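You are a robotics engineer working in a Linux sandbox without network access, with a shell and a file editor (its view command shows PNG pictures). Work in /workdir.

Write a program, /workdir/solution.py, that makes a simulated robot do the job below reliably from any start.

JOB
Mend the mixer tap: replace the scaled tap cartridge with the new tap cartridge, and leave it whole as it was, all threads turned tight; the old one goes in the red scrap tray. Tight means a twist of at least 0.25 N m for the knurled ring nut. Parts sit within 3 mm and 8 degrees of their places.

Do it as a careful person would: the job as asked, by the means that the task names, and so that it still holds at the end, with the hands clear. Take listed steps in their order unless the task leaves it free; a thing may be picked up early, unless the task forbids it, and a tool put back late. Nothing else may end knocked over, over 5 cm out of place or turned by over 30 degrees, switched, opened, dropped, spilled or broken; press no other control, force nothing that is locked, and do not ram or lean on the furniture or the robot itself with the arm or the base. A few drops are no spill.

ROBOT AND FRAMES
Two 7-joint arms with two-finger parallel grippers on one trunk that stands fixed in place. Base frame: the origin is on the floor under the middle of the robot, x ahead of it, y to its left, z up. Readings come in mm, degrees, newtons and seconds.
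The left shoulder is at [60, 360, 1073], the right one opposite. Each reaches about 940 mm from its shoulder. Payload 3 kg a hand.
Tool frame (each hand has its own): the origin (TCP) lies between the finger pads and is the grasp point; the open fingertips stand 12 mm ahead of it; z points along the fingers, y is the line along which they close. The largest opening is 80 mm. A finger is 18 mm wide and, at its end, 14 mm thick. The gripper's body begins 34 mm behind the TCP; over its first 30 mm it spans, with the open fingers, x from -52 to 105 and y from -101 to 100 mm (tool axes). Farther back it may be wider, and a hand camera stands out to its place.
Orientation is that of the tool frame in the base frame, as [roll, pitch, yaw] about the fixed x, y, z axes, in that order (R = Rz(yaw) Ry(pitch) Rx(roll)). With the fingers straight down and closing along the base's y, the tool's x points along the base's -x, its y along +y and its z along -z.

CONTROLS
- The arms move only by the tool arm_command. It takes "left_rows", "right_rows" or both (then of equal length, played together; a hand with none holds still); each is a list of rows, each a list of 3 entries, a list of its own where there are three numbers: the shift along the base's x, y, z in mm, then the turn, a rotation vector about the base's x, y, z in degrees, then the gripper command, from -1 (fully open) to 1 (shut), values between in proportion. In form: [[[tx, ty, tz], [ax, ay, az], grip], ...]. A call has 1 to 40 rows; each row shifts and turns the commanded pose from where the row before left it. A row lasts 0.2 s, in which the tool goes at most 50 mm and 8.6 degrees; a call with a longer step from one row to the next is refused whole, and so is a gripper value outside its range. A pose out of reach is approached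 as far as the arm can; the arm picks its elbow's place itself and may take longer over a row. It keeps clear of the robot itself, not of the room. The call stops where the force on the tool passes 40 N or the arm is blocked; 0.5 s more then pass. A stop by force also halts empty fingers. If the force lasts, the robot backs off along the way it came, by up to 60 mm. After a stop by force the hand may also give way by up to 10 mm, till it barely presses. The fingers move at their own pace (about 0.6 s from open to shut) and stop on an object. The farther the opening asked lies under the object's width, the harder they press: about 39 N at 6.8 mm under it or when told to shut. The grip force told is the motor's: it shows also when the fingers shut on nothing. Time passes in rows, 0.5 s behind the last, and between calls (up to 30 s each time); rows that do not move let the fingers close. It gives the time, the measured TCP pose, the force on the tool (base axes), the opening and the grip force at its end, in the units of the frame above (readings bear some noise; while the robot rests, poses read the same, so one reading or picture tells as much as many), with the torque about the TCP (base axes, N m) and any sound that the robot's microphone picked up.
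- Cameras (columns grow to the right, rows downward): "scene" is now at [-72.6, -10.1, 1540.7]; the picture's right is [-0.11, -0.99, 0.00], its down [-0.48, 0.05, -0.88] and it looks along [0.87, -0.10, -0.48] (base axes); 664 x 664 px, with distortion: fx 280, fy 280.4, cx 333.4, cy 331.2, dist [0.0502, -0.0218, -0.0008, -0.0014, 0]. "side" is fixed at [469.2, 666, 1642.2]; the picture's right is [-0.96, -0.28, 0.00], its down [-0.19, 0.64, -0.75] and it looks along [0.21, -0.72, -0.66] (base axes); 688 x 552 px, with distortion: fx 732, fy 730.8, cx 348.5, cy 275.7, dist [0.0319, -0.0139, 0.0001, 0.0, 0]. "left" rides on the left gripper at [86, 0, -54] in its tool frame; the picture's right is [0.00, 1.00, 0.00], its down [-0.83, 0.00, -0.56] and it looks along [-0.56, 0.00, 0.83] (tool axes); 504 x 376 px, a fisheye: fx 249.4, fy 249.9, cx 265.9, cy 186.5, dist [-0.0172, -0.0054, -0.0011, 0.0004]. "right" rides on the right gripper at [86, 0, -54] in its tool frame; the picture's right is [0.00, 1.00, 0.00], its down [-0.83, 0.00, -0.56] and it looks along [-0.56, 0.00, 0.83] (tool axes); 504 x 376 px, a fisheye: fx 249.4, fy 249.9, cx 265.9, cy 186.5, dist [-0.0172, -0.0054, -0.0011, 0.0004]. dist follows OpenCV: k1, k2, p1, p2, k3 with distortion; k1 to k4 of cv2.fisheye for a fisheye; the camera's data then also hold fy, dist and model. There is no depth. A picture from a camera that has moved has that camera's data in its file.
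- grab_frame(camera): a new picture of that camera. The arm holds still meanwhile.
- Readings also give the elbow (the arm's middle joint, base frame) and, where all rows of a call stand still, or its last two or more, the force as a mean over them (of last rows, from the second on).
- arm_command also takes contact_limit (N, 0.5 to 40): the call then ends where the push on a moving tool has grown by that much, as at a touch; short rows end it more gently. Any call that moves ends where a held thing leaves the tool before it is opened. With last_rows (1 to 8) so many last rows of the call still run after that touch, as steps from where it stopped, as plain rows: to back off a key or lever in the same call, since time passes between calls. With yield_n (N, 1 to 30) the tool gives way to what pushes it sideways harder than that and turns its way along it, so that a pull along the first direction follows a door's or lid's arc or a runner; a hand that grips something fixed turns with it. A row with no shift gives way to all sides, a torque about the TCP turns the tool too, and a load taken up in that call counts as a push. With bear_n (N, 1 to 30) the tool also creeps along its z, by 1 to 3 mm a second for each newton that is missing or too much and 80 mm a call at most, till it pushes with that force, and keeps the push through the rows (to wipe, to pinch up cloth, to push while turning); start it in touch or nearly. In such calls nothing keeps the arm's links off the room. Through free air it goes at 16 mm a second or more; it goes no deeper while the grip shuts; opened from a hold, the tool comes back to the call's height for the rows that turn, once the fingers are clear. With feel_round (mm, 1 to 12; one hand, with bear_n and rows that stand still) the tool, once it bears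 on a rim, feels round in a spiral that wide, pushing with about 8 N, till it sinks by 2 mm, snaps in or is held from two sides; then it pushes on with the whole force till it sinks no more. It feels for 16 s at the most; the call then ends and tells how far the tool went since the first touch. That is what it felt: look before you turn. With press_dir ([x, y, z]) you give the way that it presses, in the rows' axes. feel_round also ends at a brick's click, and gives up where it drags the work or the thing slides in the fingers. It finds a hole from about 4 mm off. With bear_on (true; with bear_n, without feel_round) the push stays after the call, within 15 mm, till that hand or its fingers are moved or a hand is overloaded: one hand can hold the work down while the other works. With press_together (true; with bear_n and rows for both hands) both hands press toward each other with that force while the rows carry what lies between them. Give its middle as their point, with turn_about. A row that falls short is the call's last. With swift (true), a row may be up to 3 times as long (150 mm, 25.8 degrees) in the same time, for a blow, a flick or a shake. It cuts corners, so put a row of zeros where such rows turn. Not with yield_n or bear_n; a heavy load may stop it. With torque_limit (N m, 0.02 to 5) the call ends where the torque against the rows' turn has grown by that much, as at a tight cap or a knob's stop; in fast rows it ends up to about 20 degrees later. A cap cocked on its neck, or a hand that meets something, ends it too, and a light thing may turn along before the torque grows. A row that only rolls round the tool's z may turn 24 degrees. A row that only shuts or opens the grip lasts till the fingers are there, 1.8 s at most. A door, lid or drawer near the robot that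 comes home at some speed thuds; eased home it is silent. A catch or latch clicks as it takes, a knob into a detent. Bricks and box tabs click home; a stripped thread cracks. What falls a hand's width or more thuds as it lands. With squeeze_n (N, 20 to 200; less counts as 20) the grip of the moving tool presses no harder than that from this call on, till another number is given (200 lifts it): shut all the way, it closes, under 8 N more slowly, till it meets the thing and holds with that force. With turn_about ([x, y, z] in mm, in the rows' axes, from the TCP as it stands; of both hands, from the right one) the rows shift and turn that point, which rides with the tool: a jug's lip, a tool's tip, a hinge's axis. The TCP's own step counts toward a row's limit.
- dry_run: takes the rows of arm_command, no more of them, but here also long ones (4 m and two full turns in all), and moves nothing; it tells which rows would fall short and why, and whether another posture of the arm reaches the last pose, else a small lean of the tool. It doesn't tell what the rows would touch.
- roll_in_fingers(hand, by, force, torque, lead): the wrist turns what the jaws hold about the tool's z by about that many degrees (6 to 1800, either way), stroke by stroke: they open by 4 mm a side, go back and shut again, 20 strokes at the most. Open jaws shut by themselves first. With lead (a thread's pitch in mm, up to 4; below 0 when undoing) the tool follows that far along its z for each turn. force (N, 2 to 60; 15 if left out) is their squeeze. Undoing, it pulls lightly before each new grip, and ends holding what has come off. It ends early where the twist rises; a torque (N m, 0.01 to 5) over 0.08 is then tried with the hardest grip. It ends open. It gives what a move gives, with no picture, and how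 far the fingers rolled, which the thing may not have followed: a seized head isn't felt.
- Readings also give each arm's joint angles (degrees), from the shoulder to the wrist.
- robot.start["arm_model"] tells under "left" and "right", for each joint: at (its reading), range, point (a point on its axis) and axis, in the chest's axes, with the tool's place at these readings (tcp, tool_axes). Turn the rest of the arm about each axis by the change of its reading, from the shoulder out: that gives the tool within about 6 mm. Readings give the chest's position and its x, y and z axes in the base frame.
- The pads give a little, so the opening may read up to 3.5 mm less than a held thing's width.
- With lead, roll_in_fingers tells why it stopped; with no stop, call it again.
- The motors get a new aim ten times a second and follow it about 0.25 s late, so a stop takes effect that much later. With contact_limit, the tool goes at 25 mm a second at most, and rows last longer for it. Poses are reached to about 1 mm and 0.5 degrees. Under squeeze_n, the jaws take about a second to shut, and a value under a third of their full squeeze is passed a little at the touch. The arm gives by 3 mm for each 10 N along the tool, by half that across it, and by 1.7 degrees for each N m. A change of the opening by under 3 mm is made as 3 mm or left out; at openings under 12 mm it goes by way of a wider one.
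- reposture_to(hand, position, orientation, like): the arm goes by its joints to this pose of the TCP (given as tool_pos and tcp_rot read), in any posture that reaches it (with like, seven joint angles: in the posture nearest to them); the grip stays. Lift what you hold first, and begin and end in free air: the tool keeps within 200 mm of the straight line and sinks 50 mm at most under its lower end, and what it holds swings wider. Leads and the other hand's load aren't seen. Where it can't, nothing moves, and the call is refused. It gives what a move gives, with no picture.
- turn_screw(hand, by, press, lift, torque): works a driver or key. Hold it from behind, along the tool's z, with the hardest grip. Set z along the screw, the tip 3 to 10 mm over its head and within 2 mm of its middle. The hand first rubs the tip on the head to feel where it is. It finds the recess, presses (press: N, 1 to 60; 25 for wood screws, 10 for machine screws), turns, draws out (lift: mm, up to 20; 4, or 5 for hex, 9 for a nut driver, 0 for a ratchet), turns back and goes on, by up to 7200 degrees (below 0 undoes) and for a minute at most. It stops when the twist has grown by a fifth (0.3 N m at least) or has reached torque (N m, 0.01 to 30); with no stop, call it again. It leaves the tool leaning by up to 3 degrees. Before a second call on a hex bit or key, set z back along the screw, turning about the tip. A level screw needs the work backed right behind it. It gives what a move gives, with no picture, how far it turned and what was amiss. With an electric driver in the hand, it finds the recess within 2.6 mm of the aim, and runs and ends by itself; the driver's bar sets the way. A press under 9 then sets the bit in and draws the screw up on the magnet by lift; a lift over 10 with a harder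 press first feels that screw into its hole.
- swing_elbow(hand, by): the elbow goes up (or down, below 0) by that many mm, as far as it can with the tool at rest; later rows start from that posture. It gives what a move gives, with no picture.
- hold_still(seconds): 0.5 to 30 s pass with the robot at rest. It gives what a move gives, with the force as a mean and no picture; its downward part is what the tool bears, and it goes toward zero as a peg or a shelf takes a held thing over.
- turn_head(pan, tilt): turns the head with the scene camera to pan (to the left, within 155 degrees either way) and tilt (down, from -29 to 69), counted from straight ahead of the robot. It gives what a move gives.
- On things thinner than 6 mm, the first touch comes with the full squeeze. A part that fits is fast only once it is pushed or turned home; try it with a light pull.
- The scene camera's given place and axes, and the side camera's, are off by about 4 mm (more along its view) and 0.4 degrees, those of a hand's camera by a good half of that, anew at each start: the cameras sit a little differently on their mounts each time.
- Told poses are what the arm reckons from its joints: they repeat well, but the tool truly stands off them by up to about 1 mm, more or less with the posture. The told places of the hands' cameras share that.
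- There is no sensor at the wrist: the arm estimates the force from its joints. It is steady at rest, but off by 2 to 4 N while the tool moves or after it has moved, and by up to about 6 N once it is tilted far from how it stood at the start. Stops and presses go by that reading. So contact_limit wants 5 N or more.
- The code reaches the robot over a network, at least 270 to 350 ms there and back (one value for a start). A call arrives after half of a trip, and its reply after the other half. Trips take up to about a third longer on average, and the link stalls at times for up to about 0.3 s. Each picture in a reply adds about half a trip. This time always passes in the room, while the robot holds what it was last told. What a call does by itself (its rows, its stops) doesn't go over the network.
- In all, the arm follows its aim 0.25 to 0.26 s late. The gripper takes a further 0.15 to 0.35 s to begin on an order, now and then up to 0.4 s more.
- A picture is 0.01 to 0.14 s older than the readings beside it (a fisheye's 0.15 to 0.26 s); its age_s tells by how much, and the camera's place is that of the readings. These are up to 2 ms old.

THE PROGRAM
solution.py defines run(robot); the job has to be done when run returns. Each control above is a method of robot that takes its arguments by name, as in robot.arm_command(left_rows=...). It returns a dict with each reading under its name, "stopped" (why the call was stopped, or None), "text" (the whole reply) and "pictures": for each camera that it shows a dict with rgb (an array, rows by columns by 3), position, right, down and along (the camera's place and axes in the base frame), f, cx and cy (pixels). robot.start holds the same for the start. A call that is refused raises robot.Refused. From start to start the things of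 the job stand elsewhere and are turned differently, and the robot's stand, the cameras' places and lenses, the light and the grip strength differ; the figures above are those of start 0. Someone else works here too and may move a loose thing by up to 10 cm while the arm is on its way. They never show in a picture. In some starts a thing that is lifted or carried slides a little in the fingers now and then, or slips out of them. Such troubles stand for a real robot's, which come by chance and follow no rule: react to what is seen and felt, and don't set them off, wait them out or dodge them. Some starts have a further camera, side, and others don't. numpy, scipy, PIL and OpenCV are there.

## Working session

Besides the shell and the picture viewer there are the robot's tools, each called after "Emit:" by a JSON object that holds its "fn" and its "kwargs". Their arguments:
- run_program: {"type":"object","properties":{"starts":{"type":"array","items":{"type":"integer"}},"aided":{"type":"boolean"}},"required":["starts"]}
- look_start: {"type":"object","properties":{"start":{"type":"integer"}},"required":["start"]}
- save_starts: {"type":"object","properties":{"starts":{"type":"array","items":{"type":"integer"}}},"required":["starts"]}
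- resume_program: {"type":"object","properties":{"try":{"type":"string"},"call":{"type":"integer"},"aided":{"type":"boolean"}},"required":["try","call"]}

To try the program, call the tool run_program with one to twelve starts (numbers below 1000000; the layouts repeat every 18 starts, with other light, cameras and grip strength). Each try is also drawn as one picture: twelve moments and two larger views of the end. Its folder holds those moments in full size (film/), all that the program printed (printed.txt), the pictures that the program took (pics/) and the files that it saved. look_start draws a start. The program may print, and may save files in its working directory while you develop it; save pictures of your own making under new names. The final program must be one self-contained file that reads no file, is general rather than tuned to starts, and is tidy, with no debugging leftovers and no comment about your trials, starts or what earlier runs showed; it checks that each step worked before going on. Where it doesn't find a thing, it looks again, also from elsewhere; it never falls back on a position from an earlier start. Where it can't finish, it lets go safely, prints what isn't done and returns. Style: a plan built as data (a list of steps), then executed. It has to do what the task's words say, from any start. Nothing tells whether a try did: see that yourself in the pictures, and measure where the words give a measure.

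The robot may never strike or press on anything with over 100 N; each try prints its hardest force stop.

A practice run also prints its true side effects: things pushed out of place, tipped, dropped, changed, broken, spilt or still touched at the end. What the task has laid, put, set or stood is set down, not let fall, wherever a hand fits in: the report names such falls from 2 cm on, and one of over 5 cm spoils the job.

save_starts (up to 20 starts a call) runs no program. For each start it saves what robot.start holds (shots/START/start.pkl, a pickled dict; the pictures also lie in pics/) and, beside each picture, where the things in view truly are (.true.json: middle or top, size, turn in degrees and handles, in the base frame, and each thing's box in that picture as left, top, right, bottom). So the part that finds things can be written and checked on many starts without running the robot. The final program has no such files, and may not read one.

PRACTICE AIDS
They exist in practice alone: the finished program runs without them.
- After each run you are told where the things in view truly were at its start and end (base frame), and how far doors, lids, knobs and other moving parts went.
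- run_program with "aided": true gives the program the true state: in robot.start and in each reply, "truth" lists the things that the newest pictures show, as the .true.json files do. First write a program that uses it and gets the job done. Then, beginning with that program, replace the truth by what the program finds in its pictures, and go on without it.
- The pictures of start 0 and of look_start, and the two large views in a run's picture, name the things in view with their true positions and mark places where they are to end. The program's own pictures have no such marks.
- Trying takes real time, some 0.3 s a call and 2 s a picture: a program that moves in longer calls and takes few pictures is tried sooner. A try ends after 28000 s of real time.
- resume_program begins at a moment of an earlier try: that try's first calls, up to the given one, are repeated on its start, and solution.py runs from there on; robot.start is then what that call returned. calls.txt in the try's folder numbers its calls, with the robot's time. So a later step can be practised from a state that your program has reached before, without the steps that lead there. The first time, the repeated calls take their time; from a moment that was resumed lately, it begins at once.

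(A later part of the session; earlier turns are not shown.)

```bash
cd /workdir/dev; cat src/20_vision.py src/25_things.py
```

```text
# ---------------------------------------------------------------------------------------------
# Pictures, and fitting shapes to them
# ---------------------------------------------------------------------------------------------

# Colours as blobs (log red/green, log blue/green, spread), counted from the worktop's wood.
GREY = (-0.17, 0.24)
COLOURS = {
    "wood": [(0.0, 0.0, 0.04), (-0.035, 0.06, 0.028)],
    "grey": [(*GREY, 0.05), (-0.12, 0.17, 0.035), (-0.30, 0.27, 0.07)],
    "red": [(0.9, 0.17, 0.17), (0.55, 0.15, 0.12)],
    "blue": [(-0.55, 0.77, 0.16), (-0.33, 0.56, 0.09)],
    "brass": [(0.0, -0.48, 0.13), (-0.03, -0.25, 0.06)],
    "beige": [(-0.115, 0.03, 0.035), (-0.14, 0.12, 0.03)],
}
# "sky" is chrome that mirrors what is above it; "chrome" may mirror the worktop as well.
MATERIALS = ["sky", "chrome", "granite", "paper", "white", "red", "blue", "brass", "beige"]
EDGE_LAYER = len(MATERIALS)
DOUBT = 0.05


def blur(image, sigma):
    return cv2.GaussianBlur(image, (0, 0), sigma)


def ramp(values, low, high):
    return np.clip((values - low) / (high - low), 0, 1)


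def sample(image, columns, rows):
    """The image's values at places between its pixels; zero outside it."""
    flat = [np.asarray(axis, np.float32).reshape(-1, axis.shape[-1]) for axis in (columns, rows)]
    return cv2.remap(image, *flat, cv2.INTER_LINEAR).reshape(columns.shape + image.shape[2:])


def whiten(image, sigma):
    """The image's detail at one scale, with even contrast."""
    detail = blur(image, sigma) - blur(image, 3 * sigma)
    return detail / np.sqrt(blur(detail ** 2, 5 * sigma) + 0.03 ** 2)


class View:
    """A hand camera's picture, with the camera's pose and the hand that shows in it."""

    def __init__(self, picture, hand, correction=EYE):
        self.rgb = np.asarray(picture["rgb"], np.float32)
        self.lens = picture["f"], picture["fy"], picture["cx"], picture["cy"]
        self.distortion = picture["dist"]
        self.told = pose_from(picture["position"], [picture[axis] for axis in ("right", "down", "along")])
        self.pose = self.told @ correction
        self.hand = hand
        self.lit = cv2.erode(np.uint8(blur(self.rgb.max(-1), 1.5) > 9), np.ones((5, 5), np.uint8)) > 0
        self.light = np.log(self.rgb.mean(-1) + 8)

    @property
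    def eye(self):
        return origin(self.pose)

    def bend(self, angle):
        """How far from the middle of the picture the fisheye puts a ray."""
        k1, k2, k3, k4 = self.distortion
        square = angle * angle
        return angle * (1 + square * (k1 + square * (k2 + square * (k3 + square * k4))))

    def pixels(self, points):
        """Columns and rows of points given in the camera's frame."""
        x, y, z = (points[..., axis].astype(np.float32) for axis in range(3))
        off_axis = np.sqrt(x * x + y * y) + 1e-6
        scale = self.bend(np.minimum(np.arctan2(off_axis, z), 1.6)) / off_axis
        fx, fy, cx, cy = self.lens
        return fx * scale * x + cx, fy * scale * y + cy

    def project(self, points):
        into = invert(self.pose)
        return self.pixels(rotate(into, points) + origin(into))

    def ground(self, height):
        """Where each pixel's ray meets a level plane."""
        fx, fy, cx, cy = self.lens
        rows, columns = np.indices(self.light.shape)
        x, y = (columns - cx) / fx, (rows - cy) / fy
        radius = np.hypot(x, y) + 1e-9
        angles = np.linspace(0, 1.6, 200)
        angle = np.interp(radius, self.bend(angles), angles)
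        scale = np.sin(angle) / radius
        rays = rotate(self.pose, np.stack([x * scale, y * scale, np.cos(angle)], -1))
        return self.eye + rays * ((height - self.eye[2]) / np.minimum(rays[..., 2:], -1e-3))

    def likeness(self):
        """How much each pixel looks like each material, from 0 to 1."""
        logs = np.log(blur(self.rgb, 0.8) + 8)
        chroma = logs[..., [0, 2]] - logs[..., [1]]
        counts = np.histogram2d(*chroma[self.lit].T, 200, [(-1, 1)] * 2)[0]
        counts = blur(counts, 2)
        both = counts * np.roll(counts, np.round(np.multiply(GREY, -100)).astype(int), (0, 1)) ** 0.5
        wood = (np.array(np.unravel_index(both.argmax(), both.shape)) + 0.5) / 100 - 1
        is_wood = self.lit & (norm(chroma - wood) < 0.06)
        chroma -= np.median(chroma[is_wood], axis=0)
        brightness = logs[..., 1] - np.median(logs[..., 1][is_wood])
        noise = (1.2 * np.exp(-logs[..., 1])) ** 2
        like = {name: np.max([np.exp(-((chroma[..., 0] - red) ** 2 + (chroma[..., 1] - blue) ** 2)
                                     / (2 * (spread ** 2 + noise))) for red, blue, spread in blobs], 0)
                for name, blobs in COLOURS.items()}
        clipped, glare = ramp(self.rgb[..., 0], 244, 253), ramp(self.rgb.min(-1), 215, 235)
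        wood, grey = np.maximum(like["wood"], clipped - glare), np.maximum(like["grey"], glare)
        speckle = blur(np.minimum(np.abs(self.light - blur(self.light, 2.5)), 0.15), 3.0)
        like.update(
            wood=wood, grey=grey, sky=np.maximum(grey, 0.1), chrome=np.maximum(grey, wood),
            granite=grey * ramp(speckle, 0.035, 0.07) * ramp(blur(brightness, 4), 0.2, -0.1),
            paper=grey * ramp(blur(brightness, 2), -0.7, -0.1),
            white=grey * ramp(brightness, -1.2, -0.5), beige=np.maximum(like["beige"], 0.3 * grey))
        return like

    def edge_layers(self):
        """The strength of edges, times the cosine and the sine of twice their normal's angle."""
        logs = np.log(blur(self.rgb, 0.7) + 12)
        mean = logs.mean(-1, keepdims=True)
        channels = np.dstack([mean, 2 * (logs - mean)])
        gx, gy = (cv2.Sobel(channels, cv2.CV_32F, dx, 1 - dx, scale=1 / 8) for dx in (1, 0))
        xx, yy, xy = (gx * gx).sum(-1), (gy * gy).sum(-1), (gx * gy).sum(-1)
        scale = self.lit / np.sqrt((xx + yy + 1e-9) * (blur(xx + yy, 3.5) + 0.035 ** 2))
        return [(xx - yy) * scale, 2 * xy * scale]

    def footprints(self, body, slack):
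        """Yields each material of a body with the pixels that it may cover."""
        points = place(body.pose, body.shape.points)
        sizes = self.lens[0] * (0.72 * body.shape.step + slack) / norm(points - self.eye) + 1
        discs = np.stack([*self.project(points), sizes], -1).round().astype(int)
        for material in set(body.shape.materials):
            mask = np.zeros(self.light.shape, np.uint8)
            for column, row, size in discs[body.shape.materials == material].tolist():
                cv2.circle(mask, (column, row), size, 1, -1)
            yield material, mask


class Evidence:
    """For each pixel of a view, how much better each material explains it than what is known."""

    def __init__(self, view, known=(), beyond=0.0, granite=None, slack=1.5):
        self.view, self.occluders = view, [view.hand, *known]
        like = view.likeness()
        usual = dict(like, granite=like["grey"] * (1 if granite is None else granite), paper=1, hand=1)
        explained = np.maximum(like["wood"], beyond)
        for body in self.occluders:
            for material, mask in view.footprints(body, slack):
                explained = np.maximum(explained, mask * usual[material])
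        layers = [np.log((like[name] + DOUBT) / (explained + DOUBT)) * view.lit for name in MATERIALS]
        self.layers = np.float32(layers + view.edge_layers())
        self.blurred = {}

    def lookup(self, layer, columns, rows, sigma):
        """The values of the layers, blurred by sigma pixels."""
        sigma = round(2 ** (round(2 * np.log2(max(sigma, 0.4))) / 2), 2)
        if sigma not in self.blurred:
            layers = np.stack([blur(image, sigma) for image in self.layers])
            layers[EDGE_LAYER:] *= np.hypot(1, sigma / 1.5) ** 0.7
            layers[:, [0, -1]] = 0
            self.blurred[sigma] = layers.reshape(-1, layers.shape[-1])
        height = self.layers.shape[1]
        return sample(self.blurred[sigma], columns, np.clip(rows, 0, height - 1) + height * layer)


class Template:
    """The patches and edges of a body that a view should show, to score poses close to the body's."""

    def __init__(self, body, evidence, thinning=1, occluders=None):
        self.evidence, view, shape = evidence, evidence.view, body.shape
        eye = place(invert(body.pose), view.eye)[0]
        facing = (shape.areas * unit(eye - shape.points)).sum(-1)
        patches = np.flatnonzero(facing > 0)[::thinning]
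        points, pieces = (column[::thinning] for column in shape.edges(eye))
        world = place(body.pose, np.concatenate([shape.points[patches], points]))
        seen = np.ones(len(world), bool)
        for other in [body, *(evidence.occluders if occluders is None else occluders)]:
            seen[seen] = ~other.hides(world[seen], view.eye)
        patches, in_sight = patches[seen[:len(patches)]], seen[len(patches):]
        points, pieces = points[in_sight], pieces[in_sight]

        normals, rays = unit(shape.areas[patches]), unit(eye - shape.points[patches])
        mirrored = rotate(body.pose, 2 * (normals * rays).sum(-1, keepdims=True) * normals - rays)
        materials = shape.materials[patches]
        materials = np.where((materials == "chrome") & (mirrored[:, 2] > 0.1), "sky", materials)
        areas = (facing * shape.rarity)[patches] * thinning / 100

        ends = [np.array(view.project(place(body.pose, points + side * pieces))) for side in (-0.5, 0.5)]
        twice = 2 * np.arctan2(*(ends[1] - ends[0])[::-1])
        lengths = norm(np.cross(pieces, unit(eye - points))) * thinning / 10

        self.points = np.concatenate([shape.points[patches], points, points])
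        self.layer = np.float32([MATERIALS.index(name) for name in materials]
                                + [EDGE_LAYER] * len(points) + [EDGE_LAYER + 1] * len(points))
        self.weights = np.concatenate([areas, -lengths * np.cos(twice), -lengths * np.sin(twice)])
        self.toll = 0.2 * lengths.sum()
        self.ideal = 2 * areas[materials != "chrome"].sum() + 0.8 * lengths.sum()
        self.middle, self.range = shape.middle, norm(eye - shape.middle)
        self.pixels_per_mm = view.lens[0] / self.range

    def score(self, poses, sigma, camera=None):
        """How well each pose matches, with the picture blurred by sigma mm."""
        if not len(self.points):
            return np.zeros(len(poses))
        view = self.evidence.view
        poses = invert(view.pose if camera is None else camera) @ poses
        columns, rows = view.pixels(place(poses, self.points))
        values = self.evidence.lookup(self.layer, columns, rows, sigma * self.pixels_per_mm)
        nearness = self.range / norm(place(poses, self.middle)[:, 0])
        return (values @ self.weights - self.toll) * nearness ** 2


def maximise(score, spread, rounds=10, count=120):
    """The parameters near zero that score best, by sampling with a shrinking spread."""
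    random = np.random.default_rng(0)
    spread = np.asarray(spread, float)
    free = spread > 0
    mean, covariance = np.zeros(free.sum()), np.diag(spread[free] ** 2)
    weights = np.log(count // 6 + 1) - np.log(np.arange(1, count // 6 + 1))
    weights /= weights.sum()
    trials = np.zeros((count, len(spread)))
    for _ in range(rounds):
        steps = random.standard_normal((count, len(mean))) @ np.linalg.cholesky(covariance).T
        steps[0] = 0
        trials[:, free] = mean + steps
        best = steps[np.argsort(-score(trials))[:len(weights)]]
        mean = mean + weights @ best
        covariance = 0.3 * covariance + 0.7 * (best.T * weights) @ best
    trials[0, free] = mean
    return trials[0]


@dataclass
class Fit:
    """A body as found in pictures; the quality is its score as a share of a clear sighting's."""
    body: Body
    score: float
    quality: float


def rate(body, evidences, sigma=0.6):
    templates = [Template(body, evidence) for evidence in evidences]
    score = sum(template.score(body.pose[None], sigma)[0] for template in templates)
    return Fit(body, score, score / (sum(template.ideal for template in templates) + 5))


def refine(body, evidences, spread, sigmas=(1.5, 0.6), axes=EYE, stiffness=0.0):
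    """Fits a body's pose.

    The spread tells how far it may be off: three shifts and three turns along the axes, and its
    spin about its own axis. The stiffness is the price of using all of that.
    """
    spread = np.asarray(spread, float)
    pivot = moved_to(axes, body.middle)

    def poses(steps):
        change = pivot @ shift(*steps.T[:3]) @ turn(*steps.T[3:6]) @ invert(pivot)
        return change @ body.pose @ turn(z=steps.T[6])

    def score(trials):
        steps = found + trials
        price = stiffness * ((steps / (spread + 1e-9)) ** 2).sum(-1)
        return sum(template.score(poses(steps), sigma) for template in templates) - price

    found = np.zeros(7)
    for stage, sigma in enumerate(sigmas):
        thinning = 1 if sigma < 0.4 * body.shape.step else 3
        templates = [Template(Body(body.shape, poses(found)), evidence, thinning) for evidence in evidences]
        found = found + maximise(score, spread * 0.4 ** stage, rounds=4 + np.count_nonzero(spread))
    return rate(Body(body.shape, poses(found)), evidences, sigmas[-1])


def calibrate(evidences, bodies):
    """Fits the camera's mounting error and the tap's pose to several views of the tap.

    Outlines pin the tap down, and the slab's speckle has to lie alike in all the views.
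    Returns the camera's correction and the tap's pose.
    """
    spread = np.array([2.5, 2.5, 2.5, 0.25, 0.25, 0.25, 5, 5, 1.5])
    views, tap = [evidence.view for evidence in evidences], bodies[0].pose
    mounts = [invert(tap) @ body.pose for body in bodies]
    x, y = grid(np.arange(-80, 165, 3.5), np.arange(-68, 70, 3.5))
    specks = np.stack([x, y, 0 * x + SLAB_TOP], -1)

    def unpack(steps):
        return shift(*steps.T[:3]) @ turn(*steps.T[3:6]), tap @ shift(*steps.T[6:8]) @ turn(z=steps.T[8])

    def score(trials):
        steps = found + trials
        corrections, taps = unpack(steps)
        cameras = [view.told @ corrections for view in views]
        outlines = sum(template.score(taps @ mount, sigma, camera)
                       for camera, row in zip(cameras, templates) for template, mount in zip(row, mounts))
        looks = [sample(speckle, *view.pixels(place(invert(camera) @ taps, specks))) * seen
                 for view, camera, speckle, seen in zip(views, cameras, speckles, in_sight)]
        agreement = sum((one * other).sum(-1) for one, other in itertools.combinations(looks, 2))
        return outlines + agreement / 12 - 3 * ((steps / spread) ** 2).sum(-1)

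    found = np.zeros(len(spread))
    for stage, sigma in enumerate((3.0, 1.5, 0.7)):
        correction, pose = unpack(found)
        placed = [Body(body.shape, pose @ mount) for body, mount in zip(bodies, mounts)]
        for view in views:
            view.pose = view.told @ correction
        templates = [[Template(body, evidence, 2, [evidence.view.hand, *placed]) for body in placed]
                     for evidence in evidences]
        speckles = [whiten(view.light, sigma * row[0].pixels_per_mm) for view, row in zip(views, templates)]
        in_sight = [~np.any([body.hides(place(pose, specks), view.eye) for body in [view.hand, *placed]], 0)
                    for view in views]
        found = found + maximise(score, spread * 0.6 * 0.4 ** stage, rounds=16, count=100)
    correction, pose = unpack(found)
    for view in views:
        view.pose = view.told @ correction
    return correction, pose



# ---------------------------------------------------------------------------------------------
# The things of the job
# ---------------------------------------------------------------------------------------------

LOST, GLIMPSED, LOOSE, HELD, ON_TAP = "lost", "glimpsed", "loose", "held", "on the tap"
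UPRIGHT, LYING, OVERTURNED, UNSTEADY = range(4)


@dataclass(eq=False)
class Thing(Body):
    """Something on the worktop, and what is known of its whereabouts."""
    name: str
    colour: str                         # the material that gives it away in a picture
    rests: tuple = ((0, 0, 1),)         # which of its own directions may point up when it lies still
    keyed: bool = True                  # whether its spin about its own axis shows
    state: str = LOST

    def orientations(self):
        """The ways in which it may lie on a level surface."""
        for up in self.rests:
            for yaw in range(0, 360, 20) if self.keyed or abs(up[2]) < 0.9 else [0]:
                yield turn(z=yaw) @ turn(*swing(np.array(up), UP))


@dataclass(eq=False)
class Part(Thing):
    """A part of the tap. Heights count from its underside."""
    seat: float = 0.0                   # height of its underside on the tap
    holds: tuple = ()                   # (height, width) of grips across it, the usual one first
    spin: float = -90.0                 # the hand's yaw in the usual grip
    leeway: float = 180.0               # how far from that the yaw may be
    crown: tuple = ()                   # (height, opening) at which fingertips press on its top
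    length: float = 0.0                 # width of a grip along its axis
    rolls: bool = True                  # whether it lies alike on all of its sides
    settles: float = 30.0               # the tilt from which it still falls back upright

    def usual_grasp(self, offset=0.0):
        """The hand's pose in the part's frame, from straight above."""
        return shift(z=self.holds[0][0]) @ turn(z=self.spin + offset) @ DOWN

    def stance(self, poses):
        """How it would come to rest if let go at these poses."""
        up = poses[..., 2, :3]
        if self.rolls:
            up = np.stack([norm(up[..., :2]), 0 * up[..., 0], up[..., 2]], -1)
        stances = np.where(angle_between(up, UP) <= self.settles, UPRIGHT, UNSTEADY)
        for rest in self.rests[1:]:
            stances[angle_between(up, np.array(rest)) <= 11] = LYING if rest[2] == 0 else OVERTURNED
        return stances


def things_of_the_job():
    ring = dict(rests=((0, 0, 1), (1, 0, 0), (0, 0, -1)), keyed=False)
    plug = dict(rests=((0, 0, 1), (1, 0, 0)), seat=96, holds=((50.5, 23.8), (20, 35)), crown=(70, 0),
                length=70, settles=10)
    things = [
        Thing(LEAFLET, EYE, "leaflet", "paper"),
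        Thing(TRAY, EYE, "tray", "red"),
        Part(NEW_CARTRIDGE, EYE, "new cartridge", "blue", **plug),
        Part(OLD_CARTRIDGE, EYE, "scaled cartridge", "beige", **plug),
        Part(NUT, EYE, "ring nut", "brass", **ring, seat=113.5, crown=(21, 29), length=21,
             holds=((16.5, 47), (10, 47), (3, 47))),
        Part(DOME, EYE, "dome", "sky", **ring, seat=109, crown=(33.8, 30), length=34,
             holds=((25, 51.5), (16, 51.5), (8, 51.5))),
        Part(LEVER, EYE, "lever", "sky", seat=147, crown=(27, 0), length=27, holds=((19, 43), (7, 43)),
             rests=((0, 0, 1), (-0.13, 1, 0), (-0.13, -1, 0), (0.11, 0, -1)),
             spin=180, leeway=0, rolls=False, settles=38),
    ]
    return {thing.name: thing for thing in things}
```

```bash
cd /workdir/dev; cat src/30_arm.py src/40_scene.py
```

```text
# ---------------------------------------------------------------------------------------------
# The arms
# ---------------------------------------------------------------------------------------------

class Chain:
    """An arm's kinematics, from the model that the robot tells."""
    LEVERAGE = 200.0        # mm of error that count as much as a radian
    STRETCHED = 148.0       # the elbow's angle at full reach

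    def __init__(self, start, side):
        model = start["arm_model"][side]
        chest = pose_from(start["chest position"], start["chest axes"])
        self.home = np.array(model["at"])
        self.low, self.high = np.transpose(model["range"])
        self.high[3] = self.STRETCHED
        self.points = place(chest, np.array(model["point"]))
        self.axes = unit(rotate(chest, np.array(model["axis"])))
        self.tool = chest @ pose_from(model["tcp"], model["tool_axes"])
        self.shoulder = self.points[0]
        self.roll_sign = np.sign(self.axes[6] @ self.tool[:3, 2])

    def forward(self, joints):
        """The tool's poses, and a point and the direction of each joint's axis."""
        frames, points, axes = np.tile(EYE, (len(joints), 1, 1)), [], []
        for point, axis, angles in zip(self.points, self.axes, (joints - self.home).T):
            points.append(rotate(frames, point) + origin(frames))
            axes.append(rotate(frames, axis))
            frames = frames @ shift(*point) @ turn(*np.outer(axis, angles)) @ shift(*-point)
        return frames @ self.tool, np.stack(points, 1), np.stack(axes, 1)

    def solve(self, poses):
        """Easy joint angles for each pose, whether they reach it, and the points of the joints."""
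        joints = np.tile(self.home, (len(poses), 1))
        bearings = heading(origin(poses) - self.shoulder) - heading(origin(self.tool) - self.shoulder)
        joints[:, 0] += self.axes[0, 2] * wrap(bearings)
        for left in range(18, 0, -1):
            tools, points, axes = self.forward(joints)
            errors = np.hstack([origin(poses) - origin(tools),
                                self.LEVERAGE * np.radians(turn_between(tools, poses))])
            columns = np.dstack([np.cross(axes, origin(tools)[:, None] - points), self.LEVERAGE * axes])
            rows = np.swapaxes(columns, 1, 2)
            ease = np.radians(joints * [-0.2, 0, -0.3, 0, -0.1, 0, 0])[..., None] * (left > 4)
            steps = ease + columns @ np.linalg.solve(rows @ columns + 150 * np.eye(6),
                                                     errors[..., None] - rows @ ease)
            joints += np.clip(np.degrees(steps[..., 0]), -30, 30)
            joints[:, :6] = np.clip(joints[:, :6], self.low[:6], self.high[:6])
        joints[:, 6] = self.low[6] + (joints[:, 6] - self.low[6]) % 360
        return joints, norm(errors) < 3, points

    def strain(self, joints):
        """A cost that grows toward the ends of the joints' ranges."""
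        room = np.minimum(joints - self.low, self.high - joints) * [1, 1, 1, 1, 0.7, 1, 0.6]
        return np.where(room.min(-1) < 10, np.inf, 15 * (ramp(room, 40, 10) ** 2).sum(-1))


class Arm:
    """One arm: its latest readings, its moves, its camera and what it holds."""

    def __init__(self, robot, side, readings):
        self.robot, self.side, self.readings = robot, side, readings
        self.chain = Chain(robot.start, side)
        self.grip = 1 - self.opening / 40
        self.correction = EYE
        self.load, self.grasp, self.width = None, EYE, 0.0
        self.first_view = self.view(robot.start)
        self.camera = origin(invert(self.pose) @ self.first_view.told)
        self.rest = moved_to(self.pose, self.chain.shoulder * [1, 1, 0] + [330, 0, self.pose[2, 3]])

    @property
    def pose(self):
        pose = shift(*self.readings[self.side + "_tool_pos"])
        pose[:3, :3] = Rotation.from_euler("xyz", self.readings[self.side + "_tcp_rot"], True).as_matrix()
        return pose

    @property
    def opening(self):
        return self.readings[self.side + "_opening"]

    @property
    def joints(self):
        return np.array(self.readings[self.side + "_joint angles"])

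    @property
    def twist(self):
        """The torque on the tool about the vertical."""
        return self.readings[self.side + "_ft_torque"][2]

    def view(self, reply=None):
        reply = reply or self.robot.grab_frame(camera=self.side)
        hand = Body(hand_shape(round(self.opening)), self.pose)
        return View(reply["pictures"][self.side], hand, self.correction)

    def skin(self, opening):
        """Points on the hand and its load, in the tool frame."""
        points = [hand_shape(round(opening)).skin, CAMERA_AND_WRIST.skin]
        if self.load:
            points.append(place(invert(self.grasp), self.load.shape.skin))
        return np.concatenate(points)

    def play(self, steps, **options):
        """Plays rows of (shift, turn); returns whether a limit among the options ended them."""
        rows = [[step[:3], step[3:], float(self.grip)] for step in np.array(steps, float).tolist()]
        for first in range(0, len(rows), 40):
            reply = self.robot.arm_command(**{self.side + "_rows": rows[first:first + 40]}, **options)
            self.readings.update(reply)
            stopped = reply["stopped"] or ""
            if self.load:
                self.mind_load("left the tool" in stopped)
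            if stopped and not options:
                raise Setback(f"the {self.side} arm was {stopped}")
            if stopped:
                return True
        return False

    def mind_load(self, left_the_tool):
        part = self.load
        part.pose = self.pose @ invert(self.grasp)
        if left_the_tool or abs(self.opening - self.width) > 4:
            self.readings.update(self.robot.hold_still(seconds=1.0))
            self.width = self.opening
            if self.opening < 4:
                self.load, part.state = None, LOST
            raise Setback(f"the {part.name} slipped")

    def follow(self, poses, pace, **options):
        """Goes straight from pose to pose, by so many mm a row."""
        steps = []
        for start, goal in itertools.pairwise([self.pose, *poses]):
            step = np.concatenate([origin(goal) - origin(start), turn_between(start, goal)])
            count = max(1, int(np.ceil(max(norm(step[:3]) / pace, norm(step[3:]) / 8.3))))
            steps += [step / count] * count
        return self.play(steps, **options)

    def settle(self, goal, tolerance=0.5):
        """Closes the last gap to a pose."""
        for _ in range(3):
            if norm(origin(goal - self.pose)) < tolerance and norm(turn_between(self.pose, goal)) < 0.6:
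                return
            self.follow([goal, goal], pace=8)
        if norm(origin(goal - self.pose)) > 3 or norm(turn_between(self.pose, goal)) > 3:
            raise Setback(f"the {self.side} arm fell short")

    def creep(self, goal, limit=7):
        """Goes slowly; returns whether it met something."""
        return self.follow([goal], pace=4, contact_limit=limit)

    def bear(self, force, yaws=(0,) * 6, **options):
        """Presses along the fingers, while turning by the yaws, one for each row."""
        self.play([[0, 0, 0, 0, 0, yaw] for yaw in yaws], bear_n=force, **options)

    def roll(self, angle, pace=22, **options):
        """Turns about the tool's own axis; clockwise, as seen from the wrist."""
        count = int(abs(angle) / pace) + 1
        return self.play([[0, 0, 0, *self.pose[:3, 2] * angle / count]] * count, **options)

    def jaws(self, opening):
        grip = 1 - min(opening, 80) / 40
        if grip != self.grip:
            self.grip = grip
            self.play(np.zeros((1, 6)))

    def hold(self, part):
        """Takes note that the shut jaws hold a part, which they have centred."""
        in_hand = invert(self.pose) @ part.pose
        self.load, self.width, part.state = part, self.opening, HELD
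        self.grasp = invert(in_hand)

    def release(self, state, clearance=14):
        part, self.load = self.load, None
        part.state = state
        self.jaws(self.opening + clearance)


# ---------------------------------------------------------------------------------------------
# What is known of the worktop
# ---------------------------------------------------------------------------------------------

class Chart:
    """Values over the floor plan in front of the robot."""
    CELL, CORNER, SIZE = 2.0, np.array([-100.0, -1100.0]), (700, 1100)

    def __init__(self, values):
        self.values = np.float32(values)

    @classmethod
    def cells(cls, points):
        return tuple(np.clip((points[..., axis] - cls.CORNER[axis]) / cls.CELL + 0.5, 0, size - 1).astype(int)
                     for axis, size in enumerate(cls.SIZE))

    @classmethod
    def places(cls, height, every=1):
        x, y = np.indices(cls.SIZE, np.float32)[:, ::every, ::every] * cls.CELL + cls.CORNER[:, None, None]
        return np.stack([x, y, 0 * x + height], -1)

    @classmethod
    def depth_in(cls, mask):
        """How far inside a region each place lies."""
        return Chart(cls.CELL * cv2.distanceTransform(np.uint8(mask), cv2.DIST_L2, 5))

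    def at(self, points):
        return self.values[self.cells(points)]


class Relief(Chart):
    """The height of bodies on the worktop, widened by a margin."""

    def __init__(self, bodies, level, margin=0.0):
        heights = np.full(self.SIZE, level, np.float32)
        for body in bodies:
            points = place(body.pose, body.shape.skin)
            np.maximum.at(heights, self.cells(points), points[:, 2])
        heights = cv2.morphologyEx(heights, cv2.MORPH_CLOSE, np.ones((9, 9), np.uint8))
        width = 2 * round(margin / self.CELL) + 1
        super().__init__(cv2.dilate(heights, cv2.getStructuringElement(cv2.MORPH_ELLIPSE, (width, width))))

    def lack(self, poses, points):
        """How far each pose has to rise for its points to be clear; negative where it may sink."""
        lacks = []
        for batch in np.array_split(np.float32(poses.reshape(-1, 4, 4)), poses.size // 3200 + 1):
            placed = place(batch, np.float32(points))
            lacks.append((self.at(placed) - placed[..., 2]).max(-1))
        return np.concatenate(lacks).reshape(poses.shape[:-2])


def peaks(values, size, count):
    """The indices of the highest local maxima."""
    found = np.argwhere((values == cv2.dilate(values, np.ones((size, size), np.uint8))) & (values > 0.1))
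    return [tuple(index) for index in found[np.argsort(-values[tuple(found.T)])[:count]]]


def find_tap(views):
    """The best fit of the tap on its slab, whose height is not known yet."""
    evidences, guesses = [Evidence(view, beyond=0.3) for view in views], []
    offsets = shift(*grid(*[np.arange(-60, 61, 15)] * 2))
    for evidence in evidences:
        view, granite = evidence.view, evidence.layers[MATERIALS.index("granite")]
        for pixel in peaks(blur(np.maximum(granite, 0), 14), 61, 2):
            ray = view.ground(view.eye[2] - 1)[pixel] - view.eye
            for depth, yaw in itertools.product(np.geomspace(220, 720, 13), range(0, 180, 15)):
                poses = shift(*view.eye + depth * ray) @ offsets @ turn(z=yaw) @ shift(-40, 0, -SLAB_TOP)
                template = Template(Body(SLAB, poses[len(poses) // 2]), evidence, 5, occluders=[])
                scores = template.score(poses, 6) * template.pixels_per_mm ** 2
                guesses.append((scores.max(), poses[scores.argmax()]))
    if not guesses:
        return None
    pose = max(guesses, key=lambda guess: guess[0])[1]
    pose = refine(Body(SLAB, pose), evidences, [15, 15, 25, 0, 0, 8, 0], (8, 3)).body.pose
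    fits = [refine(Body(WHOLE_TAP, pose @ either), evidences, [6, 6, 12, 0, 0, 3, 0], (4, 1.5))
            for either in (EYE, shift(80) @ turn(z=180))]
    return max(fits, key=lambda fit: fit.score)


class Scene:
    """The worktop, the tap on it and the things of the job."""

    def __init__(self):
        self.things = things_of_the_job()
        self.tap = EYE
        self.wood = np.zeros(Chart.SIZE, np.float32)
        self.inland = Chart(self.wood)
        self.speckle = None

    @property
    def level(self):
        return self.tap[2, 3]

    def seat(self, part):
        return self.tap @ shift(z=part.seat)

    def on_axis(self, body, within):
        return norm(body.middle[:2] - origin(self.tap)[:2]) < within + norm(body.shape.middle[:2])

    def move_tap(self, pose):
        self.tap = pose
        for part in self.things.values():
            if part.state == ON_TAP:
                part.pose = self.seat(part)

    def bodies(self, without=None, states=(GLIMPSED, LOOSE, ON_TAP)):
        things = [thing for thing in self.things.values() if thing.state in states and thing is not without]
        return [Body(SLAB, self.tap), Body(TAP, self.tap), *things]

    def relief(self, margin, without=None):
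        return Relief(self.bodies(without), self.level, margin)

    def supports(self, thing):
        """The relief of what a thing may lie on."""
        tray = self.things["tray"]
        trays = [tray] if tray.state != LOST else []
        return Relief([Body(SLAB, self.tap), *trays] if isinstance(thing, Part) else [], self.level)

    def chart(self, view):
        """Adds the wood that a view shows to the worktop's outline."""
        places = Chart.places(self.level)
        seen = sample(np.float32(view.likeness()["wood"] * view.lit), *view.project(places))
        self.wood = np.maximum(self.wood, seen * (angle_between(view.eye - places, UP) < 66))
        mask = cv2.morphologyEx(np.uint8(blur(self.wood, 2) > 0.4), cv2.MORPH_OPEN, np.ones((11, 11), np.uint8))
        mask[norm(places - origin(self.tap @ shift(40))) < 110] = 1
        labels = cv2.connectedComponents(mask)[1]
        hull = cv2.convexHull(cv2.findNonZero(np.uint8(labels == labels[Chart.cells(origin(self.tap))])))
        self.inland = Chart.depth_in(cv2.fillConvexPoly(np.zeros_like(mask), hull, 1))

    def learn_speckle(self, views):
        """Remembers the pattern on the slab, so that things lying on it stand out later."""
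        rows, columns = np.indices((150, 260))
        points = place(self.tap, np.stack([columns - 90, rows - 75, 0 * rows + SLAB_TOP], -1))
        total, weight = np.zeros((2, *rows.shape), np.float32)
        for view in views:
            seen = sample(np.float32(view.lit), *view.project(points)) > 0.99
            for body in [view.hand, *self.bodies()[1:]]:
                seen[seen] = ~body.hides(points[seen], view.eye)
            seen = cv2.erode(np.uint8(seen), np.ones((5, 5), np.uint8))
            total += seen * whiten(sample(view.light, *view.project(points)), 1.5)
            weight += seen
        self.speckle = np.dstack([total / np.maximum(weight, 1), np.float32(weight > 0)])

    def speckle_match(self, view):
        """For each pixel, how far it looks as the bare slab should; 1 where that is not known."""
        points = place(invert(self.tap), view.ground(self.level + SLAB_TOP))
        expected, known = np.moveaxis(sample(self.speckle, points[..., 0] + 90, points[..., 1] + 75), -1, 0)
        sigma = max(0.8, 1.5 * view.lens[0] / norm(view.eye - origin(self.tap @ shift(40, 0, SLAB_TOP))))
        expected, seen = whiten(expected, 0.6 * sigma), whiten(view.light, sigma)
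        both, first, second = (blur(image, 2.5 * sigma) for image in (expected * seen, expected ** 2, seen ** 2))
        return np.maximum(ramp(both / np.sqrt(first * second + 0.05), 0.2, 0.55), 1 - known)

    def evidence(self, view, thing):
        """What a view says about a thing, given all the others."""
        known = self.bodies(thing, states=(GLIMPSED, LOOSE, ON_TAP, HELD))
        beyond = self.inland.at(view.ground(self.level)) < 4
        calibrated = self.speckle is not None and not np.allclose(view.pose, view.told)
        return Evidence(view, known, beyond, self.speckle_match(view) if calibrated else None)

    def hot_spots(self, thing, evidences, count):
        """The places where the views show most of a thing's colour."""
        places = Chart.places(0, every=3)
        places[..., 2] = self.supports(thing).at(places) + min(thing.shape.middle[2], 25)
        layer, heat = MATERIALS.index(thing.colour), 0
        for evidence in evidences:
            near = ramp(norm(places - evidence.view.eye), 800, 450)
            heat += near * sample(np.maximum(evidence.layers[layer], 0), *evidence.view.project(places))
        heat = blur(np.float32(heat * (self.inland.at(places) > 12)), thing.shape.radius / 18)
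        return [places[index] for index in peaks(heat, 13, count)]

    def match(self, thing, point, evidences, leaning=False):
        """The best fit of a thing that lies near a point: on the level, or else leaning on something."""
        shape, supports = thing.shape, self.supports(thing)
        step = (0.8 * shape.radius + 15) / 6
        offsets = shift(*grid(*[np.arange(-6, 7) * step] * 2)) @ shift(*point)
        orientations = thing.orientations()
        if leaning:
            orientations = turn(*Rotation.random(90 if thing.rolls else 450, 0).as_rotvec(degrees=True).T)
        guesses = []
        for orientation in orientations:
            poses = offsets @ orientation @ shift(*-shape.middle)
            poses = shift(z=supports.lack(poses, shape.skin[::7])) @ poses
            body = Body(shape, poses[len(poses) // 2])
            scores = sum(Template(body, evidence, 5).score(poses, 0.6 * step) for evidence in evidences)
            guesses.append((scores.max(), poses[scores.argmax()]))
        guesses.sort(key=lambda guess: -guess[0])
        fits = []
        for _, pose in guesses[:8]:
            spread = [step, step, step, 18, 18, 18, 0] if leaning else freedom(thing, pose, step, 12)
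            fits.append(refine(Body(shape, pose), evidences, spread, (0.5 * step, 0.2 * step, 0.08 * step)))
        return max(fits, key=lambda fit: fit.score)


def freedom(thing, pose, distance, angle):
    """The spread for refining a thing that stays on the surface that it lies on."""
    axial = abs(pose[2, 2]) > 0.99
    rolling = isinstance(thing, Part) and thing.rolls and thing.keyed and not axial
    return [distance, distance, 0, 0, 0, angle * (thing.keyed or not axial), 90 * rolling]
```

```bash
cd /workdir/dev; cat util.py t9.py t4.py t5.py; cat pr.sh; ls ../runs; cat ../solution.py | head -150
```

```text
import pickle,glob,json,os,sys,time
from core import *
from mont import tile
np.set_printoptions(precision=2,suppress=True,linewidth=170)
def poseof(p,R):
    T=np.eye(4);T[:3,:3]=R;T[:3,3]=p;return T
def data(run):
    return pickle.load(open(glob.glob(f'/workdir/runs/{run}*/data.pkl')[0],'rb'))
def draw(view,bodies,centre=None,half=60,scale=4,occ=None,gamma=.8,plain=False):
    h,w=view.rgb.shape[:2]
    if centre is None: l,t,r,b=0,0,w,h
    else:
        u,v=view.project(np.asarray(centre,float)); l,t=int(u)-half,int(v)-half; r,b=l+2*half,t+2*half
    M=np.array([[scale,0,-l*scale+(scale-1)/2],[0,scale,-t*scale+(scale-1)/2]],float)
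    im=cv2.warpAffine(np.clip(255*(view.rgb[...,::-1]/255)**gamma,0,255).astype(np.uint8),M,(int((r-l)*scale),int((b-t)*scale)),flags=cv2.INTER_CUBIC)
    if plain: return im
    for B in bodies:
        p,_=B.shape.edges(place(invert(B.pose),view.eye)[0]); p=place(B.pose,p)
        ok=np.ones(len(p),bool)
        for O in (bodies if occ is None else occ): ok&=~O.hides(p,view.eye)
        if not ok.any(): continue
        u,v=view.project(p[ok])
        for x,y in zip(u,v): cv2.circle(im,(int(round((x*M[0,0]+M[0,2])*8)),int(round((y*M[1,1]+M[1,2])*8))),8 if scale>1.5 else 4,(0,255,0),-1,cv2.LINE_AA,3)
    return im
def viewof(e,corr=EYE): return View(e['pic'],Body(hand_shape(round(e['w'])),poseof(e['p'],e['R'])),corr)
def tr(e,n): return next((t for t in e['truth'] if t['name']==n),None)
def heat(a,lim=3):
    a=np.clip(a/lim,-1,1); return np.uint8(np.dstack([np.maximum(-a,0)*.6,np.maximum(a,0),np.maximum(a,0)])*255)
RUNS=['016_start1','016_start3','016_start4','016_start5','016_start6','016_start7']
class Fake:
    def __init__(s,n): s.start=pickle.load(open(f'/workdir/shots/{n}/start.pkl','rb'))
def shot_truth(n):
    out={}
    for f in glob.glob(f'/workdir/shots/{n}/pics/*.true.json'):
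        for t in json.load(open(f))['things']: out[t['name']]=t
    return out
SHOTS=sorted(int(x) for x in os.listdir('/workdir/shots') if x.isdigit())
from util import *
ims=[]
for n in SHOTS:
    r=Fake(n); rd=dict(r.start); arms=[Arm(r,s,rd) for s in('left','right')]; T=shot_truth(n)
    views=[a.first_view for a in arms]; t=time.time(); f=find_tap(views); dt=time.time()-t
    d=T['tap dome']; tp=shift(*d['centre'][:2],910)@turn(z=d['yaw']+180); D=invert(tp)@f.body.pose
    s=Scene(); s.move_tap(f.body.pose); msg=''
    for k in('lever','dome'): s.things[k].state=ON_TAP
    s.move_tap(f.body.pose)
    t=time.time()
    for v in views: s.chart(v)
    for name,tn in(('leaflet','tap leaflet'),('tray','tray'),('new cartridge','new tap cartridge')):
        th=s.things[name]; ev=[s.evidence(v,th) for v in views]
        fits=[s.match(th,p,ev) for p in s.hot_spots(th,ev,2)]
        if not fits: msg+=' | none'; continue
        b=max(fits,key=lambda f:f.score); th.pose=b.body.pose; th.state=GLIMPSED
        tt=T.get(tn); c=np.array(tt.get('centre') or tt.get('top')) if tt else None
        msg+=' | %s q%.2f %s'%(name[:4],b.quality,(th.middle-c)[:2].round() if tt else th.middle.round())
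    print(n,'q %.2f'%f.quality,D[:3,3].round(1),round(heading(D[:3,0]),1),'%.1fs'%dt,msg,'%.1fs'%(time.time()-t),flush=True)
    im=cv2.resize(np.uint8(np.dstack([s.wood*255,(s.inland.values>0)*120,(s.relief(0).values>s.level+1)*255]))[::-1,::-1],None,fx=.33,fy=.33,interpolation=cv2.INTER_AREA)
    cv2.putText(im,str(n),(4,14),0,.5,(255,255,255)); ims.append(im)
tile(ims,'../m.png',6)
from util import *
np.set_printoptions(precision=2,suppress=True,linewidth=150)
out={}
for run in RUNS:
    d=data(run); T=shift(*d['T'],910)@turn(z=90+d['base'])
    for k,(dx,hs) in enumerate(((3,0),(-3,0),(3,4))):
        T0=T@shift(dx,-dx)@turn(z=dx/3)
        ev=[Evidence(viewof(e)) for e in d['log'] if e['tag']=='tap']
        B=[Body(SLAB,T0),Body(TAP,T0),Body(DOME,T0@shift(z=109)),Body(LEVER,T0@shift(z=147))]
        t=time.time(); c,P=calibrate(ev,B,hs); D=invert(T)@P
        print(run,'cam',c[:3,3],turn_between(EYE,c),'tap',D[:3,3],turn_between(EYE,D)[2:],round(time.time()-t,1))
        if k==0: out[run]=(c,P)
    e=d['log'][1]; print('   told',(invert(poseof(e['p'],e['R']))@viewof(e).told)[:3,3])
pickle.dump(out,open('calib.pkl','wb'))
from util import *
np.set_printoptions(precision=2,suppress=True,linewidth=150)
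C=pickle.load(open('calib.pkl','rb')); ims=[]
SE={'tap lever':(LEVER,147),'tap dome':(DOME,109),'knurled ring nut':(NUT,113.5),'scaled tap cartridge':(OLD_CARTRIDGE,96),'new tap cartridge':(NEW_CARTRIDGE,0)}
for run in RUNS:
    d=data(run); c,T=C[run]
    for e in d['log']:
        k,_,n=e['tag'].partition(' ')
        if k not in('held','seated') or n=='scaled tap cartridge': continue
        if k=='held' and n=='knurled ring nut': continue
        sh,z=SE[n]; v=viewof(e,c); tool=v.hand.pose
        s={'tap lever':19,'tap dome':25,'knurled ring nut':21,'new tap cartridge':50.5}[n]
        P=tool@DOWN@shift(z=-s)@turn(z=180 if n=='tap lever' else 90)
        if n=='new tap cartridge': P=shift(*P[:3,3])@turn(z=tr(e,n)['yaw']+180)
        known=[Body(SLAB,T),Body(TAP,T)]
        E=Evidence(v,known); t=time.time()
        f=refine(Body(sh,P),[E],[2,1,2,2,3,0,3 if n in('tap lever','new tap cartridge') else 0],axes=tool,stiffness=.5)
        D=invert(P)@f.body.pose
        print(run,e['tag'],'d',(invert(tool)@f.body.pose)[:3,3]-[0,0,s],turn_between(EYE,D),'q %.2f s %.0f t %.2f'%(f.quality,f.score,time.time()-t), 'w',e['w'])
        if run in('016_start3','016_start7'): ims.append(draw(v,[f.body],f.body.middle,85,2.8,occ=[f.body,v.hand]))
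tile(ims,'../m.png',4)
#!/bin/bash
grep -v -e '^ *\["stopped' -e "^ *\\['stops so far" /workdir/runs/$1*/printed.txt | sed 's/ q \[[^]]*\]//; s/STOP stopped in row/STOP/; s/the force on the tool changed.*/contact/' | cut -c1-${2:-200}
003_start0
004_start0
005_start0
006_start0
007_start10
008_start10
009_start10
010_start10
011_start10
012_start10
013_start10
014_start10
015_start10
016_start1
016_start3
016_start4
016_start5
016_start6
016_start7
import numpy as np, cv2, json, pickle
from scipy.spatial.transform import Rotation as Rot
def R_of(rpy): return Rot.from_euler('xyz',rpy,degrees=True).as_matrix()
def Rz(a): return Rot.from_euler('z',a,degrees=True).as_matrix()
DOWN=np.diag([-1.,1,-1])
def down(yaw=0,pitch=0): return Rz(yaw)@Rot.from_euler('y',-pitch,degrees=True).as_matrix()@DOWN
def g_of(w): return float(np.clip(1-w/40,-1,1))
class Arm:
    def __init__(s,robot,hand,state):
        s.r=robot;s.h=hand;s.st=state;s.grip=g_of(s.get('opening'))
        if abs(s.get('finger_force'))>5: s.grip=1.0
    def get(s,k): return s.st['last'][f'{s.h}_{k}']
    @property
    def p(s): return np.array(s.get('tool_pos'),float)
    @property
    def R(s): return R_of(s.get('tcp_rot'))
    def note(s,o,tag=''):
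        if f'{s.h}_tool_pos' in o: s.st['last']=o
        print(tag,'t',o.get('t'),s.h,s.get('tool_pos'),s.get('tcp_rot'),'F',s.get('force'),'T',s.get('ft_torque'),'open',s.get('opening'),s.get('finger_force'),'STOP' if o.get('stopped') else '',(o.get('stopped') or '')[:110])
        ex=[l for l in o['text'].split('\n') if not l.startswith(('left_','right_','t:','chest','head','left joints','right joints','stops so far','stopped in'))]
        if ex: print('     ',ex)
        return o
    def rows(s,rows,tag='',**k):
        return s.note(s.r.arm_command(**{s.h+'_rows':rows},**k),tag)
    def go(s,p=None,R=None,grip=None,step=40,turn=8,tag='go',hold=0,**k):
        if grip is not None: s.grip=grip
        d=(np.array(p,float)-s.p) if p is not None else np.zeros(3)
        w=Rot.from_matrix(R@s.R.T).as_rotvec(degrees=True) if R is not None else np.zeros(3)
        n=max(1,int(np.ceil(max(np.linalg.norm(d)/step,np.linalg.norm(w)/turn))))
        rows=[[(d/n).tolist(),(w/n).tolist(),s.grip]]*n+[[[0,0,0],[0,0,0],s.grip]]*hold
        while rows:
            o=s.rows(rows[:40],tag,**k);rows=rows[40:]
            if o['stopped']:break
        return o
    def by(s,d,**k): return s.go(s.p+np.array(d,float),**k)
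    def jaws(s,w,**k):
        s.grip=g_of(w); return s.rows([[[0,0,0],[0,0,0],s.grip]],'jaws',**k)
    def pic(s,cam=None):
        return s.r.grab_frame(camera=cam or s.h)['pictures'][cam or s.h]
def setup(robot):
    st={'last':robot.start}
    return Arm(robot,'left',st),Arm(robot,'right',st)
def truth(o,name):
    for t in o.get('truth',[]):
        if t['name']==name: return t
def show(o,*names):
    for t in o.get('truth',[]):
        if any(n in t['name'] for n in names): print('   TRUE',t['name'],t.get('centre'),t.get('yaw'),t.get('tilt'),t.get('foot_top_z'))
Z=[0,0,0]
def look(A,*n):
    o=A.r.grab_frame(camera=A.h); show(o,*n); return o
def fine(A,p,R,tol=.35):
    for i in range(4):
        if np.abs(A.p-p).max()<tol: break
        A.go(p,R,tag='fine')
class Drop(Exception): pass
def chk(o):
    if o['stopped'] and 'left the tool' in o['stopped']: raise Drop()
def park(L,P,z,yaw,w=70):
    chk(L.go([*P,L.p[2]],down(yaw),step=25))
    chk(L.go([*P,z+15],down(yaw)))
    L.go([*P,z-8],down(yaw),contact_limit=6,step=2)
    L.pic()
    L.jaws(w); L.by([0,0,60]); look(L,'tap','nut')
    L.go([*P,1130],down(yaw))
def where(A,name):
    for cam in (A.h,'scene','side'):
        t=truth(A.r.grab_frame(camera=cam),name)
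        if t: return t
def fetch(L,name,h,yaw,w,dest,dyaw,hub=0):
    for k in range(5):
        L.jaws(w)
        t=where(L,name); print(t)
        if t['tilt']>5: raise Drop()
        P=t['centre'][:2]; z=t['foot_top_z'][0]
        try:
            L.go([*P,1120],down(yaw)); L.go([*P,z+80],down(yaw)); L.pic(); L.go([*P,z+h],down(yaw),step=15); L.jaws(0); L.pic()
            chk(L.go([*P,1115],down(yaw),step=25)); chk(L.go([*dest,1115],down(dyaw),step=25)); look(L,name); return
        except Drop: print('drop'); L.go([*L.p[:2],1120])
def run(robot):
    L,R=setup(robot)
    d=truth(robot.start,'tap dome'); T=np.array(d['centre'][:2]); base=d['yaw']+90
    rng=np.random.default_rng(int(abs(L.p.sum())*10))
    at=lambda z,c=T:[c[0],c[1],z]
    off=lambda dx,dy:T+Rz(base)[:2,:2]@[dx,dy]
    D=lambda y,p=0:down(base+y,p)
    log=[]
    def pic(tag,A=L):
        o=robot.grab_frame(camera=A.h); log.append(dict(tag=tag,pic=o['pictures'][A.h],truth=o['truth'],p=A.p,R=A.R,w=A.get('opening'),hand=A.h,q=A.get('joint angles'))); return o
    def save(): pickle.dump(dict(log=log,T=T,base=base,start=robot.start),open('data.pkl','wb'))
    L.go([L.p[0],L.p[1],1200],D(0)); L.go(at(1200,off(-150,0))); pic('over'); L.go(at(1125,off(-100,0)))
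    for y in (60,0,-90): L.go(at(1125),D(y),turn=20 if y!=60 else 8); pic('tap')
    def views(name):
        t=None
        L.jaws(80); L.go(at(1130,L.p)); L.go(at(1130,L.p),D(0)); L.go(at(1130,off(-40,120)),D(0)); t=truth(pic('search'),name)
        t=t or where(L,name)
        if not t or t['centre'][2]<900 or np.hypot(t['centre'][0]-60,t['centre'][1]-360)>780 or t['centre'][0]>T[0]+110: print('LOST',name,t); return
        c=np.array(t['centre']); print('LIES',t)
        dt=c[:2]-T; near=np.hypot(*(c[:2]-off(0,70)))<230
        z=max(c[2]+75,1070 if near else 0) if np.hypot(*dt)>40 else 1125
        if np.hypot(*dt)<160: z=max(z,1095)
        L.go(at(1130,c)); L.go(at(z,c),D(20)); pic('part '+name); L.go(at(z,c),D(-70),turn=20); pic('part '+name); L.go(at(1130,c),D(0))
    def toss(name,k):
        spots=[(0,330),(0,230),(-45,70),(20,-50),(0,420)]
        P=off(*spots[k]); z=1085 if k in (1,2,3) else 1040
        y=rng.uniform(-40,20); th=rng.uniform(45,70) if k in (0,4) else rng.uniform(20,45)
        if k in (2,3): z=1105
        chk(L.go(at(1115,P),D(y),step=25)); chk(L.go(at(z+15,P),D(y,th))); L.jaws(80); L.go(at(1130,P),D(0))
    def take(name,z,yaw,w,k,unscrew=False):
        L.go(at(1125),D(yaw)); L.jaws(w); pic('stage '+name); L.go(at(z+15),D(yaw),step=20); L.go(at(z),D(yaw),step=5); L.jaws(0); pic('seated '+name)
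        if unscrew:
            for i in range(8):
                L.jaws(58); L.go(at(z),D(-130),turn=20); L.jaws(0); L.rows([[[0,0,.083],[0,0,20],1]]*9,'undo')
            L.jaws(58); L.go(at(z),D(0),turn=20); L.jaws(0); pic('free '+name)
        try:
            chk(L.by([0,0,16],step=3)); chk(L.go(at(1115 if z<1050 else 1135),step=20)); pic('held '+name); toss(name,k)
        except Drop: print('SLIP')
        views(name); save()
    ks=rng.permutation(5)
    take('tap lever',1076,-90,65,ks[0]); take('tap dome',1044,0,72,ks[1]); take('knurled ring nut',1044.5,0,66,ks[2],True); take('scaled tap cartridge',1056.5,0,50,ks[3])
    L.go(at(1110),D(0)); pic('stage empty')
    t=truth(robot.start,'new tap cartridge')
    if t and np.hypot(t['centre'][0]-60,t['centre'][1]-360)<790 and t['centre'][0]<T[0]:
        c=t['centre']; L.go(at(1110,c),D(0)); L.go(at(1050,c),D(0)); pic('part new tap cartridge'); L.go(at(1050,c),D(-70),turn=20); pic('part new tap cartridge'); L.go(at(1050,c),D(0),turn=20)
        if np.hypot(*(c[:2]-T))>135 or c[0]<T[0]-100:
          try:
            L.jaws(50); L.go(at(960.5,c),D(0),step=10); L.jaws(0); chk(L.go(at(1115,c))); pic('held new tap cartridge'); toss('new',ks[4])
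          except Drop: print('SLIP')
          views('new tap cartridge')
    L.go(at(1130,off(-40,120)),D(0)); pic('search'); save()
```

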